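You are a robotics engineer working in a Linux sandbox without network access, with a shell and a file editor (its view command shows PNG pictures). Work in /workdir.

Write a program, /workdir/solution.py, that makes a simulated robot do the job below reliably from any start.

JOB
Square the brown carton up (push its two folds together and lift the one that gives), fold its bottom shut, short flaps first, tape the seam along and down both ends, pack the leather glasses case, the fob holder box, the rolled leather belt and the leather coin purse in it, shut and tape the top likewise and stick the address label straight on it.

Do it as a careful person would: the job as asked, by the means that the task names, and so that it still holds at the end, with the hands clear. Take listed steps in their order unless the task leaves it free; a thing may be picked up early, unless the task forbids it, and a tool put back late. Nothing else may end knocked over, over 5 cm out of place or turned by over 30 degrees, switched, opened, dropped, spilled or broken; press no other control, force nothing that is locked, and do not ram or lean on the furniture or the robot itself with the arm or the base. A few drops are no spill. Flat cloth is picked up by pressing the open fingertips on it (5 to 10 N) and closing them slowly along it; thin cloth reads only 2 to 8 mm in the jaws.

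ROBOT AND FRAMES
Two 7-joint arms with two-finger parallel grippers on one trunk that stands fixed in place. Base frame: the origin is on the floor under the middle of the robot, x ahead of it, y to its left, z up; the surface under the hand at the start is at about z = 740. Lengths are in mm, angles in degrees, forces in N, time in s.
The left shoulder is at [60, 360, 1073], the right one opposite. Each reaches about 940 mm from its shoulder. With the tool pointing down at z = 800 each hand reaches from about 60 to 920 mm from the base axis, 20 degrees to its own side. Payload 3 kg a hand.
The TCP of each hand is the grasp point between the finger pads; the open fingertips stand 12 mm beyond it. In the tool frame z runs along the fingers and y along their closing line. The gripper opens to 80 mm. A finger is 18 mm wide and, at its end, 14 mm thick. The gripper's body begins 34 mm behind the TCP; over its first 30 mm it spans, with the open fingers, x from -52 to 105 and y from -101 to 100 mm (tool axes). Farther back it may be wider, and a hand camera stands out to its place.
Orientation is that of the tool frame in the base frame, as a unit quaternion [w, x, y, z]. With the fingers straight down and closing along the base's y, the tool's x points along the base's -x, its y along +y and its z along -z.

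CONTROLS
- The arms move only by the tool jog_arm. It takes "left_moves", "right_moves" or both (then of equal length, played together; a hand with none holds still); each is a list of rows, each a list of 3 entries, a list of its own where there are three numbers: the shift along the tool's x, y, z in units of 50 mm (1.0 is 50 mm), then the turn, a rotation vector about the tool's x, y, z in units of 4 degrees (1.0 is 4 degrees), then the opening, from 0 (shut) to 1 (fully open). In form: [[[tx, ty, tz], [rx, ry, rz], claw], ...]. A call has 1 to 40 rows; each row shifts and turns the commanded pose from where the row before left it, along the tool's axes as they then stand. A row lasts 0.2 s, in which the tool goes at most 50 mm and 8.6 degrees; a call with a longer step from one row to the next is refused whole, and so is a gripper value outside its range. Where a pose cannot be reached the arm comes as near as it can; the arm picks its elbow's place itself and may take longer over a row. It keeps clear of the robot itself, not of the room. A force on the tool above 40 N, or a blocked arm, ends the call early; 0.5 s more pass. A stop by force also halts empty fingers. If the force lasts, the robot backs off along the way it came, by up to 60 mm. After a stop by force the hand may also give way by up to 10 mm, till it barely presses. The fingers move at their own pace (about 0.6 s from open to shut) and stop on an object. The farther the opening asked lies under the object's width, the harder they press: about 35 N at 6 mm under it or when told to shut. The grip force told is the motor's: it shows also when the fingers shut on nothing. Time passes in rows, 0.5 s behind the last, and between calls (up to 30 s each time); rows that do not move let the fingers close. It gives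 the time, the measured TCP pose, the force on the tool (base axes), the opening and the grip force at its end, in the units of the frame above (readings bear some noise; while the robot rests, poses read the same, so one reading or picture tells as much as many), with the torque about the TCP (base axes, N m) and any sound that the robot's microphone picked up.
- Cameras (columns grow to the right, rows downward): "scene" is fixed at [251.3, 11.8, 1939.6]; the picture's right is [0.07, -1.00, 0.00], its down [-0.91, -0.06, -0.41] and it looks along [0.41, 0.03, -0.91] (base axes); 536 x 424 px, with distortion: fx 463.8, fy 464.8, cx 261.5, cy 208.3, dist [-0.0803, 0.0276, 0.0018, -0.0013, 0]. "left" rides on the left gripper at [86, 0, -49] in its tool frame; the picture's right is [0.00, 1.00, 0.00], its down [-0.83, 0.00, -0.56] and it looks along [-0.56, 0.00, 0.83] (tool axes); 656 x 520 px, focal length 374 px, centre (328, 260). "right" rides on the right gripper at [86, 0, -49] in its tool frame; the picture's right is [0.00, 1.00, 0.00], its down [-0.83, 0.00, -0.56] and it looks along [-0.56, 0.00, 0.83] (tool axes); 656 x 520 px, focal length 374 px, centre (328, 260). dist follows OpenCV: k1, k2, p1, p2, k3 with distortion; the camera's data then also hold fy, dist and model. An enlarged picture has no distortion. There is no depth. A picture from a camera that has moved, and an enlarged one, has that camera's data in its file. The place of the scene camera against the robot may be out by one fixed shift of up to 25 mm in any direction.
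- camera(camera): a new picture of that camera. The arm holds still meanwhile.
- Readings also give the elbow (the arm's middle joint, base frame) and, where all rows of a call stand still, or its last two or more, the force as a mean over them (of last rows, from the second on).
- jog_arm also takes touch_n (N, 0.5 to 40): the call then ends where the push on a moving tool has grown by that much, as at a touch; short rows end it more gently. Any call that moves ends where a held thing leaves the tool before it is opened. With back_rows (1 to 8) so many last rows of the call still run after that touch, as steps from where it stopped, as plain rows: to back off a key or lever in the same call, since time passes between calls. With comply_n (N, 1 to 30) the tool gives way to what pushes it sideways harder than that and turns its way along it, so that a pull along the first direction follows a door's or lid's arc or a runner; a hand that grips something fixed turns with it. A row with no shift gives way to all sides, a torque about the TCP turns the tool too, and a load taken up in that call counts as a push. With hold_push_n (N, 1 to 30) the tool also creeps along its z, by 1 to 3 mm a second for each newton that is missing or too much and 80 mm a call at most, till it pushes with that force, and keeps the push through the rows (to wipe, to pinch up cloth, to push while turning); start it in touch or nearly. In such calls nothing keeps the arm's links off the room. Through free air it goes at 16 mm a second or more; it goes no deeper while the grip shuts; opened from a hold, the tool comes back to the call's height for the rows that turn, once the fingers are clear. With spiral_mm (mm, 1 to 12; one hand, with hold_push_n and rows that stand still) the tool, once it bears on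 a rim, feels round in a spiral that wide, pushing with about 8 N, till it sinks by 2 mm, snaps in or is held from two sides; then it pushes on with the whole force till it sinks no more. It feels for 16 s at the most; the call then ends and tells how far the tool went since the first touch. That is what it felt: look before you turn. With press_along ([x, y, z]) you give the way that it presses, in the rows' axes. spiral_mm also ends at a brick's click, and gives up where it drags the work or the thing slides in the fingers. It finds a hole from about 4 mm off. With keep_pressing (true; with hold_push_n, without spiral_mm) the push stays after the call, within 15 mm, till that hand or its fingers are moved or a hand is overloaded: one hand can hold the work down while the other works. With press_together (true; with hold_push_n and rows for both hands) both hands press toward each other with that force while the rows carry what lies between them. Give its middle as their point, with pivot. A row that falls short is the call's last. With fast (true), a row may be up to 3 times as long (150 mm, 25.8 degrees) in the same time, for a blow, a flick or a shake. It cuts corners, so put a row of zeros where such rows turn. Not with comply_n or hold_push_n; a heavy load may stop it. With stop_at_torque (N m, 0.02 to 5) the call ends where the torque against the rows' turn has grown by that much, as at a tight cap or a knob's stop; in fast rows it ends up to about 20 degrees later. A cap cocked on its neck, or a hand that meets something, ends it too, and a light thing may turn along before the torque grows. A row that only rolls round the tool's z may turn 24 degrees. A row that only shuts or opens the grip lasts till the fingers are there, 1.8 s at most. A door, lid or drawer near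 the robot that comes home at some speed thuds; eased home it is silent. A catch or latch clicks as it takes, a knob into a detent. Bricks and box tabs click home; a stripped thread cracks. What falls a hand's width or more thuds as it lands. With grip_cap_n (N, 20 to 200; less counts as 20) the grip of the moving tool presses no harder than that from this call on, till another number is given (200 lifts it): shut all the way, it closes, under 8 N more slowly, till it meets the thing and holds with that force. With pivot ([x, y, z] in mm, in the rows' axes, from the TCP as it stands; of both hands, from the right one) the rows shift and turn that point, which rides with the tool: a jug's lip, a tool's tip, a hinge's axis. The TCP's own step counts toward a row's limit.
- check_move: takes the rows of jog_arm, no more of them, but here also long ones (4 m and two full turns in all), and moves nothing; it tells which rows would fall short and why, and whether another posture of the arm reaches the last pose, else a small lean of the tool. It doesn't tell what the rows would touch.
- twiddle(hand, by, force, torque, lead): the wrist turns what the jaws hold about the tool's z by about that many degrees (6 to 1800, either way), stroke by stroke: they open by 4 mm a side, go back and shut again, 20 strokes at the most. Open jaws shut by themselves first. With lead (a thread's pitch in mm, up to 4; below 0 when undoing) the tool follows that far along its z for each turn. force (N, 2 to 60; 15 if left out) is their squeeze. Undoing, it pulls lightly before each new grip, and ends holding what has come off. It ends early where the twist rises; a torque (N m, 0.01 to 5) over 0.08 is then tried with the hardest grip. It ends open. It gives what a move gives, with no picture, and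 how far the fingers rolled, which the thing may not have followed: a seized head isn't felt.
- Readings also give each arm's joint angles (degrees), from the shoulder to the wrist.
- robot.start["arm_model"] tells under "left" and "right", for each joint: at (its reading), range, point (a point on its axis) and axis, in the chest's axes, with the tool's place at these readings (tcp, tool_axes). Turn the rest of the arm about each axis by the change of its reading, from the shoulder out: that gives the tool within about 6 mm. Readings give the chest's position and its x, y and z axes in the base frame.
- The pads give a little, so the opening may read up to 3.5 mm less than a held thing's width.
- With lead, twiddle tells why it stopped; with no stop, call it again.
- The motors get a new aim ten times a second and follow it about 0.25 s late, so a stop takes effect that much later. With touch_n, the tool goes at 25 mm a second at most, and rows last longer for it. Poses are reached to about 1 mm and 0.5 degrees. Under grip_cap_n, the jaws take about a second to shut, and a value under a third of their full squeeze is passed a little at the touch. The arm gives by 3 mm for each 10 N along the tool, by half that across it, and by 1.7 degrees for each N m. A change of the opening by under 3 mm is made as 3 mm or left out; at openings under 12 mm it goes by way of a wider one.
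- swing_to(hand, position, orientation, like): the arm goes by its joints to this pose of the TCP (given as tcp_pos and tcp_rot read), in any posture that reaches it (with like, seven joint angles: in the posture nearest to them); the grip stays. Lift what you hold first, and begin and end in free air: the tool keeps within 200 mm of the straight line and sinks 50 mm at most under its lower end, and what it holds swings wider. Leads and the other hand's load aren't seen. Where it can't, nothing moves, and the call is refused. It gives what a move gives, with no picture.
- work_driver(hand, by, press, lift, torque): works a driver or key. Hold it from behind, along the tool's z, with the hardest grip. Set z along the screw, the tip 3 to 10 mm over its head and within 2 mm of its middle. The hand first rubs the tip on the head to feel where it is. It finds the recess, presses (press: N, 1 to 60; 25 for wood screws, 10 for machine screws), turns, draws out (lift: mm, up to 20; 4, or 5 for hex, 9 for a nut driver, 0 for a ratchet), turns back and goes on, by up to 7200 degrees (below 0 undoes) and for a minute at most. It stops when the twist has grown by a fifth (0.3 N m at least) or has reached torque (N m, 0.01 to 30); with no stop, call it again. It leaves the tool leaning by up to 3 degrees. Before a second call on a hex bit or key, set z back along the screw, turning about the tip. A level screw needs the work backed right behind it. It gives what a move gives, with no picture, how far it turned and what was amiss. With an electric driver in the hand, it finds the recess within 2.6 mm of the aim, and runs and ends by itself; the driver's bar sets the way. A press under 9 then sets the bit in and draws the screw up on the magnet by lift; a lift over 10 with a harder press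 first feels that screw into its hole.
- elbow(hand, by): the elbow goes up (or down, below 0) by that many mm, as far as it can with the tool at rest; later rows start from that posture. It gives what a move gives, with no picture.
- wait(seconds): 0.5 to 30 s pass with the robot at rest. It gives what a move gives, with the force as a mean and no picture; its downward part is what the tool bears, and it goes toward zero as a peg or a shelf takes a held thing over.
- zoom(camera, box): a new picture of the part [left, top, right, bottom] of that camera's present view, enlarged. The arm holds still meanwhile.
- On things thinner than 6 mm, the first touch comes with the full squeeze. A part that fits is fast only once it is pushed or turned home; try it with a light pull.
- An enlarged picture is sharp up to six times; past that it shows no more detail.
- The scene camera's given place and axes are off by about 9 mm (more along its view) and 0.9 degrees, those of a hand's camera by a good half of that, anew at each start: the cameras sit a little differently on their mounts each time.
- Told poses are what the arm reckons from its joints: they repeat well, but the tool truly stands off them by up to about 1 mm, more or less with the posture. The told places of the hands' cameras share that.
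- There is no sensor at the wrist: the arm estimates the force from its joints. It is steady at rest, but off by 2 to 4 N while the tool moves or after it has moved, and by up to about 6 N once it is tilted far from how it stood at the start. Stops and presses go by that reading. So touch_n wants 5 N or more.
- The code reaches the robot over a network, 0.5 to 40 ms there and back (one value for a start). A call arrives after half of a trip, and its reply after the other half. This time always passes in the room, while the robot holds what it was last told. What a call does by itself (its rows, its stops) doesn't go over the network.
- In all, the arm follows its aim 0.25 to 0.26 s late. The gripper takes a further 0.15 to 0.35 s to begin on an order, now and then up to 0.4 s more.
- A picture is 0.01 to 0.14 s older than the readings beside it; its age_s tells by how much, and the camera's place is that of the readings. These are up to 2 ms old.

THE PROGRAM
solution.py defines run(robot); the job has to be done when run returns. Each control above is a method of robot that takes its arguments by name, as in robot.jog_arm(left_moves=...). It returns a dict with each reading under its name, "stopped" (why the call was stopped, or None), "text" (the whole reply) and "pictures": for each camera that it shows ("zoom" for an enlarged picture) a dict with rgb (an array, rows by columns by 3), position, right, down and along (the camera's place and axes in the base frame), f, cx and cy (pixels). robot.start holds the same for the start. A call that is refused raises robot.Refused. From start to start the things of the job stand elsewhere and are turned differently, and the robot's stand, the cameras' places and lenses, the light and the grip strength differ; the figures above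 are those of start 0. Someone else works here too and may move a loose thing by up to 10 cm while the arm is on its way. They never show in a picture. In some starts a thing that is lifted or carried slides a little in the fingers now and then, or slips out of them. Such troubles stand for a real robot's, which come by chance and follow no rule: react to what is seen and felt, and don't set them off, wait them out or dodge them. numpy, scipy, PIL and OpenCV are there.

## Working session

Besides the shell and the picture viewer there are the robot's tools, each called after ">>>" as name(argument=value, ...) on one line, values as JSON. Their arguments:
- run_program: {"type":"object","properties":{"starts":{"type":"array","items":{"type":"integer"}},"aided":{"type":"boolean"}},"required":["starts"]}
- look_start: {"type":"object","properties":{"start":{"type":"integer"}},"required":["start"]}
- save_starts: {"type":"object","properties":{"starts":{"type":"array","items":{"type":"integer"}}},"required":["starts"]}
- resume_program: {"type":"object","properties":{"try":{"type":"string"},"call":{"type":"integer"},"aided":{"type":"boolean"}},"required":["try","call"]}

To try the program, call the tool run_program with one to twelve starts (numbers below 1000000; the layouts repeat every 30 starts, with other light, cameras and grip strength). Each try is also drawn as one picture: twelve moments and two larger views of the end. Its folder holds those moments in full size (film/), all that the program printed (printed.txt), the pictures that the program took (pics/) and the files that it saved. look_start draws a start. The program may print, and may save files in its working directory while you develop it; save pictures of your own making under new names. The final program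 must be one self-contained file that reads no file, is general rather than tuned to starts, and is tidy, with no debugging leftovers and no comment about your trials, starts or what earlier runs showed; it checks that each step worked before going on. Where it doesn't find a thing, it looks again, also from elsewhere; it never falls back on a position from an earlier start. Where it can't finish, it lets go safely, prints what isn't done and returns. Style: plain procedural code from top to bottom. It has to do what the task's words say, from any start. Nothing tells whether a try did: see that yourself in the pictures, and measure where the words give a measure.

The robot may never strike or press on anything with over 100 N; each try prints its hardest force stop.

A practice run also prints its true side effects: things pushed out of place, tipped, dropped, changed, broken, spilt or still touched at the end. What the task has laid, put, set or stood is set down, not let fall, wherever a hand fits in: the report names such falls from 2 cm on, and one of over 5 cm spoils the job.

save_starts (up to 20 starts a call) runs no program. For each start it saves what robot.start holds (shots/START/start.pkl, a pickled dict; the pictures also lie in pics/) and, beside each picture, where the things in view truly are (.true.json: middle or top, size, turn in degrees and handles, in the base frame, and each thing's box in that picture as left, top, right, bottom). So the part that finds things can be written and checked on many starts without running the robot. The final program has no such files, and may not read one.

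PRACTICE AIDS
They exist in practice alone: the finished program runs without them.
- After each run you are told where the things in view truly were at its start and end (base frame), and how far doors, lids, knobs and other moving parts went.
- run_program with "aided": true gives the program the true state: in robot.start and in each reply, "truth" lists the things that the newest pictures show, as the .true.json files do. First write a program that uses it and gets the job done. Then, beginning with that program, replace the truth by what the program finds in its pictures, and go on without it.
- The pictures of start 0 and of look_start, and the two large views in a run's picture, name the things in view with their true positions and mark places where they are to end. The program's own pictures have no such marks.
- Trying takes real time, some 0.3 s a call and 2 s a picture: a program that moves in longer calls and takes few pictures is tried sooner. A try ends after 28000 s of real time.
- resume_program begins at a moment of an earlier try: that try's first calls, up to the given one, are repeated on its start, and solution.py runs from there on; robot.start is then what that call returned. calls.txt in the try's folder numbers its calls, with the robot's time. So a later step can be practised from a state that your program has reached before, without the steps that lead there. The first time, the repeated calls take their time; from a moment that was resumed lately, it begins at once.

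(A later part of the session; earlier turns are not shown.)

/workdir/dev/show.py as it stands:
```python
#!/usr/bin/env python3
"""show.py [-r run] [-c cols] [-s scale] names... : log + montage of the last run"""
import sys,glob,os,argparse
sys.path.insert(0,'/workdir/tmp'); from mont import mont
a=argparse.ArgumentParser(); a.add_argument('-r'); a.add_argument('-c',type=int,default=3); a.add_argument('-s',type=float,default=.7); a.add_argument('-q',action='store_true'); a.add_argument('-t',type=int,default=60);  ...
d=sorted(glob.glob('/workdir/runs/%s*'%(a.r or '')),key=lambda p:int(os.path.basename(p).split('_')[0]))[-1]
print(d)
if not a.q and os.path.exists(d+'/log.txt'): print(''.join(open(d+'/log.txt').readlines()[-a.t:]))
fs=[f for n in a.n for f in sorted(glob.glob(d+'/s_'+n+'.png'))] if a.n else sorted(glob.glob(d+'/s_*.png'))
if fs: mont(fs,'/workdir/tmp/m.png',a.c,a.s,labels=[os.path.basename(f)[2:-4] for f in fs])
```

>>> resume_program(try="039_start27", call=226, aided=true)

```text
start 27: the program ran to its end; ended at 418 s after 18 calls; force stops 0; side effects: order label is still touched; picture: runs/045_start27/film.png
truly, at the start (base frame, mm): brown carton middle [730.0, 90.0, 742.0], turned -90.0 degrees; leather glasses case middle [825.0, 335.0, 761.0], turned -93.0 degrees; brown carton inside top [688.0, 90.0, 813.0], turned -90.0 degrees; fob holder box middle [730.0, 335.0, 763.0], turned -86.0 degrees; rolled leather belt middle [635.0, 385.0, 760.0], turned 120.0 degrees; leather coin purse middle [638.0, 285.0, 757.0], turned -2.0 degrees; address label middle [774.0, -405.0, 815.0], turned -90.0 degrees; brown carton right bottom flap middle [651.0, -80.0, 744.0], turned to -0.0 degrees (shut 90.0, open 0.0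); brown carton back bottom flap middle [647.0, -50.0, 751.0], turned to 0.0 degrees (shut 90.0, open 0.0); red tape gun middle [740.0, -249.0, 769.0], turned 0.0 degrees; brown carton back wall middle [731.0, -50.0, 751.0], turned to 178.0 degrees (shut 90.0, open 0.0); brown carton back top flap middle [814.0, -50.0, 751.0], turned to 0.0 degrees (shut 90.0, open 0.0); brown carton left bottom flap middle [651.0, 120.0, 748.0], turned to 0.0 degrees (shut 90.0, open 0.0); brown carton front bottom flap middle [647.0, 90.0, 742.0], turned to 0.0 degrees (shut 90.0, open 0.0); label feeder middle [800.0, -405.0, 777.0], turned -90.0 degrees; order board middle [730.0, 335.0, 743.0], turned -90.0 degrees
truly, at the end (base frame, mm): brown carton middle [702.0, 84.0, 859.0], turned 158.0 degrees; leather glasses case middle [825.0, 335.0, 761.0], turned -93.0 degrees; brown carton inside top [676.0, 17.0, 901.0], turned 158.0 degrees; fob holder box middle [730.0, 335.0, 763.0], turned -86.0 degrees; rolled leather belt middle [635.0, 385.0, 760.0], turned 120.0 degrees; leather coin purse middle [638.0, 285.0, 757.0], turned -2.0 degrees; address label middle [660.0, -405.0, 876.0], turned -90.0 degrees; label feeder middle [800.0, -405.0, 777.0], turned -90.0 degrees; red tape gun middle [739.0, -250.0, 769.0], turned 0.0 degrees; order board middle [730.0, 335.0, 743.0], turned -90.0 degrees; brown carton right bottom flap middle [614.0, 42.0, 903.0], turned to 89.6 degrees (shut 90.0, open 0.0); brown carton front bottom flap middle [689.0, 51.0, 908.0], turned to 88.9 degrees (shut 90.0, open 0.0); brown carton right wall middle [581.0, 55.0, 859.0], turned to 89.6 degrees (shut 90.0, open 0.0); brown carton back wall middle [649.0, -49.0, 859.0], turned to 90.4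 degrees (shut 90.0, open 0.0); brown carton front top flap middle [702.0, 84.0, 775.0], turned to 0.7 degrees (shut 90.0, open 0.0); brown carton right top flap middle [582.0, 55.0, 779.0], turned to 1.2 degrees (shut 90.0, open 0.0)
truly, parts that move: brown carton right bottom flap turns from 90 (shut) to 0 (open) degrees: -0 at the start, -0 to 89.6 on the way, 89.6 at the end; brown carton back bottom flap turns from 90 (shut) to 0 (open) degrees: 0 at the start, 0 to 89 on the way, 89 at the end; brown carton back wall turns from 90 (shut) to 0 (open) degrees: 178 at the start, 90.4 to 178 on the way, 90.4 at the end; brown carton back top flap turns from 90 (shut) to 0 (open) degrees: 0 at the start, 0 to 0.7 on the way, 0.7 at the end; brown carton left bottom flap turns from 90 (shut) to 0 (open) degrees: 0 at the start, 0 to 89.6 on the way, 89.6 at the end; brown carton front bottom flap turns from 90 (shut) to 0 (open) degrees: 0 at the start, 0 to 88.9 on the way, 88.9 at the end; brown carton right wall turns from 90 (shut) to 0 (open) degrees: 89.6 at the start, 89.6 to 89.6 on the way, 89.6 at the end; brown carton left wall turns from 90 (shut) to 0 (open) degrees: 89.6 at the start, 89.6 to 89.6 on the way, 89.6 at the end
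```

```bash
cd /workdir; python3 dev/show.py -s .5 -c 4 1 2 3 '4*' 5 fail| sed -E 's/ [bflr]bf=[0-9]+//g'
```

```text
/workdir/runs/045_start27
  ## 2 0 @702,84,859 y158.0 t90 bw=90
[ 0. -1.  0.]
4 swing r [ 14.  31. -26. 134. -30. -33. -61.] 
6 at r (725 -405 824) e(-1 0 0|0) F(0 2 0) o36
  lab at {'centre': [774.0, -405.0, 815.0], 'size': [76.0, 114.0, 0.0], 'yaw': -90.0, 'tilt': 0, 'foot_top_z': [814.0, 816.0]} [0.1 1.5 0.3] 36.1
8 g r (725 -405 834) e(-1 0 10|2) F(-5 4 17) o4
  lab g {'centre': [777.0, -405.0, 824.0], 'size': [76.0, 114.0, 0.0], 'yaw': -90.0, 'tilt': 0, 'foot_top_z': [815.0, 833.0]} [-5.1  3.6 17.3] 4.0
10 peel r (718 -405 840) e(3 0 6|1) F(6 2 9) o1
  lab 0 {'centre': [764.0, -405.0, 838.0], 'size': [76.0, 114.0, 0.0], 'yaw': -90.0, 'tilt': 38, 'foot_top_z': [815.0, 860.0]} [5.7 2.2 8.7] 1.3
12 peel r (695 -405 852) e(-0 0 -1|0) F(0 0 2) o0
  lab 1 {'centre': [747.0, -405.0, 833.0], 'size': [76.0, 114.0, 0.0], 'yaw': -90.0, 'tilt': 13, 'foot_top_z': [815.0, 851.0]} [0.  0.3 1.8] 0.2
14 peel r (666 -405 884) e(0 0 0|0) F(1 1 1) o0
  lab 2 {'centre': [712.0, -405.0, 848.0], 'size': [76.0, 114.0, 0.0], 'yaw': -90.0, 'tilt': 36, 'foot_top_z': [815.0, 882.0]} [1.  1.4 1.2] 0.2
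16 peel r (625 -405 923) e(-0 0 -0|0) F(2 0 -1) o0
  lab 3 {'centre': [660.0, -405.0, 876.0], 'size': [76.0, 114.0, 0.0], 'yaw': -90.0, 'tilt': 55, 'foot_top_z': [831.0, 922.0]} [ 1.6  0.2 -0.7] 0.2
  ## 18 5 @702,84,859 y158.0 t90 bw=90
  q [-15   4  16 126  -1  51   2] [ 18  20 -30 144 -30 -31 -65]
```

View /workdir/tmp/m.png

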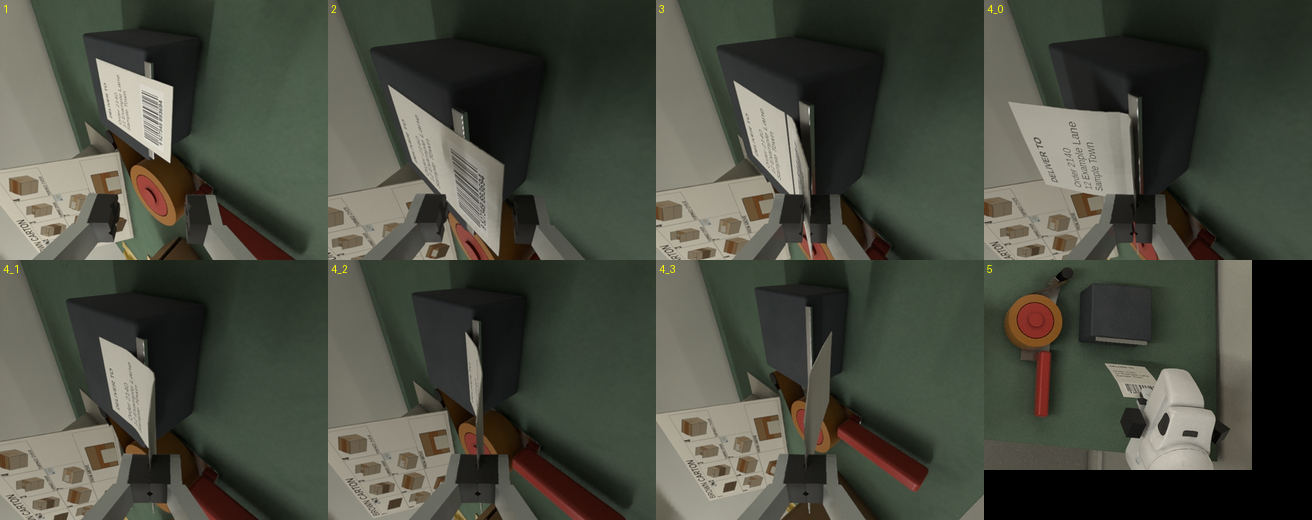

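```bash
cd /workdir; ls; ls dev; cat dev/lib.py; cat dev/tp.py; cat dev/b.sh
```

```text
__pycache__
dev
pics
runs
shots
solution.py
start0
tmp
b.sh
e1.py
e10.py
e11.py
e12.py
e13.py
e14.py
e15.py
e16.py
e17.py
e18.py
e2.py
e3.py
e4.py
e4b.py
e5.py
e6.py
e7.py
e8.py
e9.py
e9b.py
geo.py
kin.py
lib.py
show.py
tp.py
import numpy as np, time, pickle
from types import SimpleNamespace
from scipy.spatial.transform import Rotation as Rot
from PIL import Image
np.set_printoptions(precision=1,suppress=True,linewidth=160)
S=SimpleNamespace()
X,Y,Z=np.eye(3)
L,R_='left','right'
class Stop(Exception): pass
def sind(a): return np.sin(np.radians(a))
def cosd(a): return np.cos(np.radians(a))
def V(*a): return np.array(a,float)
def unit(v):
    v=np.array(v,float); return v/np.linalg.norm(v)
def rot(axis,deg): return Rot.from_rotvec(unit(axis)*np.radians(deg)).as_matrix()
def rotvec(R): return np.degrees(Rot.from_matrix(R).as_rotvec())
def frame(z,y):
    z=unit(z); y=np.array(y,float); y=unit(y-z*(y@z)); return np.column_stack([np.cross(y,z),y,z])
DOWN=frame(-Z,Y)
def pose(h):
    q=S.r[h+'_tcp_rot']
    return V(*S.r[h+'_tcp_pos']),Rot.from_quat([q[1],q[2],q[3],q[0]]).as_matrix()
def force(h): return V(*S.r[h+'_wrist_force'])
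def begin(robot):
    S.robot=robot; S.r=robot.start; S.truth={}; S.n=0; S.log=open('log.txt','w'); S.track=True; S.strict=True
    S.cmd={h:pose(h) for h in (L,R_)}
    S.grip={h:min(1,S.r[h+'_opening']/80) for h in (L,R_)}
    for h in (L,R_):
        if S.r[h+'_gripper_force']>5: S.grip[h]=0
    note(S.r)
def log(*a):
    print(*a,file=S.log); S.log.flush()
def note(r):
    for t in r.get('truth') or []: S.truth[t['name'].replace('brown carton ','')]=t
def call(name,**kw):
    r=getattr(S.robot,name)(**kw); S.n+=1
    if 'left_tcp_pos' in r: S.r=r
    note(r)
    return r
def rows_to(p0,R0,p1,R1,g0,g1,n):
    rv=rotvec(R0.T@R1); out=[]
    for i in range(n):
        Ri=R0@Rot.from_rotvec(np.radians(rv)*i/n).as_matrix()
        out.append([list(Ri.T@(p1-p0)/n/50),list(rv/n/4),float(g1)])
    return out
def move(left=None,right=None,step=40,turn=8,hold=0,tag='',**opt):
    """each hand: a waypoint (p,R[,g]) or a list of them"""
    ways={h:(w if isinstance(w,list) else [w]) for h,w in ((L,left),(R_,right)) if w is not None}
    cur={h:(*S.cmd[h],S.grip[h]) for h in ways}; rows={h:[] for h in ways}
    for k in range(max(map(len,ways.values()))):
        nxt={}
        for h,w in ways.items():
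            e=w[min(k,len(w)-1)]
            nxt[h]=(cur[h][0] if e[0] is None else V(*e[0]),cur[h][1] if e[1] is None else e[1],e[2] if len(e)>2 else cur[h][2])
        n=int(max(1,*[np.ceil(max(np.linalg.norm(nxt[h][0]-cur[h][0])/step,np.linalg.norm(rotvec(cur[h][1].T@nxt[h][1]))/turn)-1e-6) for h in ways]))
        for h in ways: rows[h]+=rows_to(*cur[h][:2],*nxt[h][:2],cur[h][2],nxt[h][2],n)
        cur=nxt
    for h in ways: rows[h]+=[[[0,0,0],[0,0,0],float(cur[h][2])]]*hold
    N=len(next(iter(rows.values()))); ok=True
    for i in range(0,N,40):
        r=call('jog_arm',**{h+'_moves':rows[h][i:i+40] for h in ways},**opt)
        odd=[l[:150] for l in r['text'].split('\n') if not l.startswith(('t:','left_','right_','chest','left joints','right joints','stopped in','stops so'))]
        if r['stopped'] or 'out of reach' in r['text']: ok=False; break
    for h in ways:
        S.grip[h]=cur[h][2]
        S.cmd[h]=cur[h][:2] if ok and S.track and not ({'comply_n','hold_push_n'}&set(opt)) else pose(h)
        p,R=pose(h)
        e=p-cur[h][0]; ea=np.linalg.norm(rotvec(R@cur[h][1].T))
        if tag or not ok or np.linalg.norm(e)>20: log('%d %s %s (%.0f %.0f %.0f) e(%.0f %.0f %.0f|%.0f) F(%.0f %.0f %.0f) o%.0f'%(S.n,tag,h[0],*p,*e,ea,*force(h),r[h+'_opening']))
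    if (r['stopped'] and 'touch_n' not in opt) or odd: log('    !',(r['stopped'] or '')[:110],odd)
    if not ok and S.strict and not ('touch_n' in opt and r['stopped']):
        log({h:np.round(S.r[h+'_joint angles']) for h in ways}); peek('fail'); raise Stop()
    return ok
def go(h,p=None,R=None,g=None,**kw):
    return move(**{h:(p,R) if g is None else (p,R,g)},**kw)
def shift(h,d,**kw): return go(h,S.cmd[h][0]+V(*d),**kw)
def grip(h,g,**kw): return go(h,None,None,g,**kw)
CAMR=Rot.from_matrix(np.column_stack([[0,1,0],[-.8272,0,-.562],[-.562,0,.8272]])).as_matrix()
def view(cam,target,up):
    a=unit(V(*target)-cam); d=-V(*up); d=unit(d-a*(d@a))
    R=np.column_stack([np.cross(d,a),d,a])@CAMR.T
    return V(*cam)-R@V(86,0,-49),R
def snap(cam,name=None,box=None):
    r=call('zoom',camera=cam,box=box) if box else call('camera',camera=cam)
    pic=list(r['pictures'].values())[0]
    if name:
        Image.fromarray(np.asarray(pic['rgb'],np.uint8)).save('s_'+name+'.png')
        pickle.dump(dict(pic=pic,r={k:v for k,v in S.r.items() if k!='pictures'},truth=r.get('truth')),open('s_'+name+'.pkl','wb'))
    S.seen=[t['name'].replace('brown carton ','') for t in r.get('truth') or []]
    return pic
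def project(pic,P):
    d=np.atleast_2d(P)-pic['position']; z=d@pic['along']
    return np.column_stack([pic['cx']+pic['f']*(d@pic['right'])/z,pic['cy']+pic['f']*(d@pic['down'])/z])
def peek(name,c=(680,20,800),rad=230):
    pic=S.scene if hasattr(S,'scene') else S.robot.start['pictures'].get('scene') or snap('scene')
    S.scene=pic
    u=project(pic,V(*c))[0]; k=rad*pic['f']/np.linalg.norm(V(*c)-pic['position'])
    snap('scene',name,[int(max(0,u[0]-k*1.26)),int(max(0,u[1]-k)),int(min(536,u[0]+k*1.26)),int(min(424,u[1]+k))])
    state(name)
def state(tag=''):
    o=[]
    for n in S.seen:
        t=S.truth[n]
        if 'now' in t and (abs(t['now'])>1.5) and n not in('left wall','right wall'): o.append('%s=%d'%(''.join(w[0] for w in n.split()),t['now']))
        elif n in('left wall','right wall') and 'back wall' not in S.seen: o.append('%s=%d'%(''.join(w[0] for w in n.split()),t['now']))
        elif n=='brown carton': o.append('@%d,%d,%d y%s t%s'%(*t['centre'],t.get('yaw'),t.get('tilt')))
    log('  ##',S.n,tag,' '.join(sorted(o)))
def zoomat(h,P,name,w):
    pic=snap(h); u=np.clip(project(pic,P)[0],[w+1,w+1],[655-w,519-w]); return snap(h,name,[int(u[0]-w),int(u[1]-w*.79),int(u[0]+w),int(u[1]+w*.79)])

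def swing(h,p,R,like=None):
    q=Rot.from_matrix(R).as_quat()
    kw=dict(like=[float(a) for a in like]) if like is not None else {}
    r=call('swing_to',hand=h,position=[float(a) for a in p],orientation=[float(q[3]),*map(float,q[:3])],**kw)
    S.cmd[h]=(V(*p),R); log(S.n,'swing',h[0],np.round(r[h+'_joint angles']),r['stopped'] or '')
def joints(): log('  q',*[np.round(S.r[h+'_joint angles']).astype(int) for h in (L,R_)])
def run(robot):
    begin(robot)
    try: main()
    except Stop: pass
ROLLER=V(142,-51,0)
def box_truth():
    t=S.truth['brown carton']; w=S.truth['back wall']
    a,b=V(*t['centre']),V(*w['centre']); s=rot(Z,t['yaw'])@X
    if s[0]<0: s=-s
    M=(a+b)/2; return V(M[0],M[1],0),s,np.cross(Z,s)
def gun_fit(tag=''):
    t=S.truth['red tape gun']; p,R=pose(R_)
    c=R.T@(V(*t['centre'])-p); d=c-R.T@(V(*t['handles'][0])-p)
    x=unit(d*[1,0,1]); y=-Y; G=np.column_stack([x,y,np.cross(x,y)])
    S.GR=G.T; S.GP=-G.T@c
    log('  gun',tag,'gam %.1f'%np.degrees(np.arctan2(x[2],x[0])),S.GP,'d',d,'F',force(R_),'T',S.r['right_torque'])
def gun_pose(roller,travel,th):
    a=np.radians(th); x=-Z*np.cos(a)+travel*np.sin(a); y=-Z*np.sin(a)-travel*np.cos(a)
    G=np.column_stack([x,y,np.cross(x,y)])
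    return V(*roller)+G@(S.GP-ROLLER),G@S.GR
def tapes():
    for n in S.seen:
        if 'tape' in n and n!='red tape gun': log('   ',S.truth[n])
#!/bin/bash
# build: lib + given files -> solution.py
cd /workdir; cat dev/lib.py "$@" > solution.py; python3 -m py_compile solution.py
```

```bash
cd /workdir; cat dev/show.py; cat dev/kin.py; cat dev/e18.py; cat shots/27/pics/*scene*.true.json | head -c 3000
```

```text
#!/usr/bin/env python3
"""show.py [-r run] [-c cols] [-s scale] names... : log + montage of the last run"""
import sys,glob,os,argparse
sys.path.insert(0,'/workdir/tmp'); from mont import mont
a=argparse.ArgumentParser(); a.add_argument('-r'); a.add_argument('-c',type=int,default=3); a.add_argument('-s',type=float,default=.7); a.add_argument('-q',action='store_true'); a.add_argument('-t',type=int,default=60); a.add_argument('n',nargs='*'); a=a.parse_args()
d=sorted(glob.glob('/workdir/runs/%s*'%(a.r or '')),key=lambda p:int(os.path.basename(p).split('_')[0]))[-1]
print(d)
if not a.q and os.path.exists(d+'/log.txt'): print(''.join(open(d+'/log.txt').readlines()[-a.t:]))
fs=[f for n in a.n for f in sorted(glob.glob(d+'/s_'+n+'.png'))] if a.n else sorted(glob.glob(d+'/s_*.png'))
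if fs: mont(fs,'/workdir/tmp/m.png',a.c,a.s,labels=[os.path.basename(f)[2:-4] for f in fs])
import numpy as np, pickle
from scipy.spatial.transform import Rotation as Rot
from scipy.optimize import least_squares
_s=pickle.load(open('/workdir/shots/0/start.pkl','rb')); AM=_s['arm_model']; CH=np.array([0,0,1072.9])
def _rod(a,t):
    K=np.array([[0,-a[2],a[1]],[a[2],0,-a[0]],[-a[1],a[0],0]]); return np.eye(3)+np.sin(t)*K+(1-np.cos(t))*K@K
def fk(h,q,full=False):
    m=AM[h]; R=np.eye(3); t=np.zeros(3); pts=[]; axs=[]
    for i in range(7):
        a=np.array(m['axis'][i]); a=a/np.linalg.norm(a); p=np.array(m['point'][i])
        pts.append(R@p+t+CH); axs.append(R@a)
        Ri=_rod(a,np.radians(q[i]-m['at'][i])); t=R@(p-Ri@p)+t; R=R@Ri
    P=R@np.array(m['tcp'])+t+CH; T=R@np.array(m['tool_axes']).T
    return (P,T,np.array(pts),np.array(axs)) if full else (P,T)
LO=np.array([r[0] for r in AM['right']['range']]); HI=np.array([r[1] for r in AM['right']['range']])
HOME=np.array([15,-5,5,126,0,59,20.])
def ik(h,p,R,q0=HOME,it=60,w0=.03):
    q=np.array(q0,float); mid=(LO+HI)/2
    for k in range(it):
        P,T,pts,axs=fk(h,q,True)
        e=np.r_[(p-P)/300,Rot.from_matrix(R@T.T).as_rotvec()]
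        J=np.vstack([np.cross(axs,P-pts).T/300,axs.T])
        u=(q-mid)/((HI-LO)/2); g=-np.sign(u)*np.abs(u)**7
        Ji=J.T@np.linalg.inv(J@J.T+2e-3*np.eye(6))
        N=np.eye(7)-np.linalg.pinv(J)@J
        d=Ji@e+(N@g)*(w0*10 if k<it-8 else 0)
        d*=min(1,.3/max(1e-9,np.abs(d).max()))
        q=np.clip(q+np.degrees(d),LO,HI)
    P,T=fk(h,q)
    return q,np.linalg.norm(p-P)+5*np.degrees(np.linalg.norm(Rot.from_matrix(R@T.T).as_rotvec()))
def margin(q):
    m=np.minimum(q-LO,HI-q); m[3]=min(HI[3]-q[3],q[3]-27); return m.min()
def path(h,poses,q0=HOME,verbose=True):
    q=np.array(q0,float); p0,R0=fk(h,q); out=[]
    for p,R in poses:
        p=np.array(p,float); rv=Rot.from_matrix(R0.T@R).as_rotvec(); n=int(max(1,np.linalg.norm(p-p0)/50,np.linalg.norm(rv)/.2)); worst=0; mm=99
        for i in range(1,n+1):
            q,e=ik(h,p0+(p-p0)*i/n,R0@Rot.from_rotvec(rv*i/n).as_matrix(),q,it=14); worst=max(worst,e); mm=min(mm,margin(q))
        p0,R0=p,R; out.append((q,worst,mm))
        if verbose:
            pts=fk(h,q,True)[2]
            print(h[0],np.round(p).astype(int),'q',np.round(q).astype(int),'err %.0f marg %.0f'%(worst,mm),'elb',np.round(pts[3]).astype(int),'wr',np.round(pts[5]).astype(int))
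    return out
def best(h,poses,n=14,seed=0,show=2):
    """postures for a chain of poses with the widest joint margin"""
    rs=np.random.RandomState(seed); res=[]; s=1 if h=='right' else -1
    for k in range(n):
        q0=HOME*np.array([s,1,s,1,1,1,1])+rs.randn(7)*np.array([35,20,35,15,50,25,90])
        q,e=ik(h,np.array(poses[0][0],float),poses[0][1],np.clip(q0,LO+5,HI-5),it=50)
        if e>2: continue
        if any(np.abs(q-r[2]).max()<25 for r in res): continue
        o=path(h,poses,q,False)
        res.append((max(x[1] for x in o),min(x[2] for x in o),q,o[-1][0]))
    res.sort(key=lambda r:(r[0]>3,-r[1],r[0]))
    for r in res[:show]:
        pts=fk(h,r[2],True)[2]
        print(' ',h[0],'err %.0f marg %.0f'%r[:2],np.round(r[2]).astype(int),'->',np.round(r[3]).astype(int),'elb',np.round(pts[3]).astype(int))
    if not res: print(' ',h[0],'none')
    return res
def lab(tag):
    t=S.truth['address label']; log('  lab',tag,{k:v for k,v in t.items() if k not in('name','box')},force(R_),S.r['right_opening'])
def main():
    peek('0',(720,-200,800),330)
    t=S.truth['address label']; c=V(*t['centre']); d=rot(Z,t['yaw'])@Y; T=45
    R=frame(d*cosd(T)-Z*sind(T),-(d*sind(T)+Z*cosd(T))); log(R[:,0])
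    if R[1,0]>0: R=frame(R[:,2],-R[:,1])
    p=c-d*(57-17)-R[:,2]*12
    go(R_,V(600,-400,1020),DOWN,.45)
    swing(R_,p-R[:,2]*80,R,[0,10,1,125,0,0,90*0]); snap('right','1'); 
    go(R_,p,step=8,tag='at'); snap('right','2'); lab('at'); grip(R_,0,hold=2,tag='g'); snap('right','3'); lab('g')
    for k,dd in enumerate((-d*10+Z*10,-d*20+Z*20,-d*30+Z*30,-d*40+Z*40)):
        shift(R_,dd,step=4,tag='peel',hold=2); snap('right','4_%d'%k); lab(k)
    peek('5',(680,-400,880),200); joints()
{"time_s": 0.0, "things": [{"name": "brown carton", "centre": [730.0, 90.0, 742.0], "size": [200.0, 96.0, 4.0], "yaw": -90.0, "tilt": 0, "foot_top_z": [740.0, 743.0]}, {"name": "leather glasses case", "centre": [825.0, 335.0, 761.0], "size": [145.0, 52.0, 30.0], "yaw": -93.0, "tilt": 0, "foot_top_z": [746.0, 776.0], "box": [115, 145, 174, 172]}, {"name": "brown carton inside", "top": [688.0, 90.0, 813.0], "size": [188.0, 128.0], "yaw": -90.0}, {"name": "fob holder box", "centre": [730.0, 335.0, 763.0], "size": [88.0, 55.0, 34.0], "yaw": -86.0, "tilt": 0, "foot_top_z": [746.0, 780.0], "box": [119, 182, 158, 207]}, {"name": "rolled leather belt", "centre": [635.0, 385.0, 760.0], "size": [58.0, 58.0, 28.0], "yaw": 120.0, "tilt": 0, "foot_top_z": [746.0, 774.0], "box": [101, 219, 127, 243]}, {"name": "leather coin purse", "centre": [638.0, 285.0, 757.0], "size": [78.0, 54.0, 22.0], "yaw": -2.0, "tilt": 0, "foot_top_z": [746.0, 768.0], "box": [141, 217, 168, 250]}, {"name": "address label", "centre": [774.0, -405.0, 815.0], "size": [76.0, 114.0, 0.0], "yaw": -90.0, "tilt": 0, "foot_top_z": [814.0, 816.0], "box": [425, 177, 457, 226]}, {"name": "brown carton right bottom flap", "centre": [651.0, -80.0, 744.0], "handles": [[623.0, -57.0, 743.0]], "moves": "turns", "axis": [0.0, 1.0, -0.03], "pivot":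 [686.0, -80.0, 744.0], "now": -0.0, "shut_open": [90.0, 0.0]}, {"name": "brown carton back bottom flap", "centre": [647.0, -50.0, 751.0], "handles": [[619.0, -82.0, 751.0]], "moves": "turns", "axis": [0.0, -1.0, 0.0], "pivot": [682.0, -50.0, 751.0], "now": 0.0, "shut_open": [90.0, 0.0], "box": [249, 225, 329, 259]}, {"name": "red tape gun", "centre": [740.0, -249.0, 769.0], "size": [307.0, 125.0, 58.0], "yaw": 0.0, "tilt": 0, "foot_top_z": [740.0, 798.0], "handles": [[646.0, -267.0, 769.0]], "box": [346, 151, 403, 237]}, {"name": "brown carton back wall", "centre": [731.0, -50.0, 751.0], "moves": "turns", "axis": [-1.0, 0.0, 0.0], "pivot": [731.0, -150.0, 749.0], "now": 178.0, "shut_open": [90.0, 0.0], "box": [249, 187, 333, 233]}, {"name": "brown carton back top flap", "centre": [814.0, -50.0, 751.0], "handles": [[842.0, -50.0, 751.0]], "moves": "turns", "axis": [0.0, 1.0, 0.0], "pivot": [779.0, -50.0, 751.0], "now": 0.0, "shut_open": [90.0, 0.0], "box": [255, 161, 333, 194]}, {"name": "brown carton left bottom flap", "centre": [651.0, 120.0, 748.0], "handles": [[623.0, 98.0, 749.0]], "moves": "turns", "axis": [0.0, -1.0, 0.03], "pivot": [686.0, 120.0, 748.0], "now": 0.0, "shut_open": [90.0, 0.0], "box": [193, 219, 249, 252]}, {"name": "brown carton front bottom flap", "centre": [647.0, 90.0, 742.0], "handles": [[619.0, 123.0, 742.0]], "moves": "turns", "axis": [0.0, 1.0, 0.0], "pivot": [682.0, 90.0, 742.0], "now": 0.0, "shut_open": [90.0, 0.0], "box": [193, 226, 269, 256]}, {"name": "label feeder", "centre": [800.0, -405.0, 777.0], "size": [120.0, 118.0, 75.0], "yaw": -90.0, "tilt": 0, "foot_top_z": [740.0, 815.0], "box": [407, 166, 465, 217]}, {"name": "o
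```

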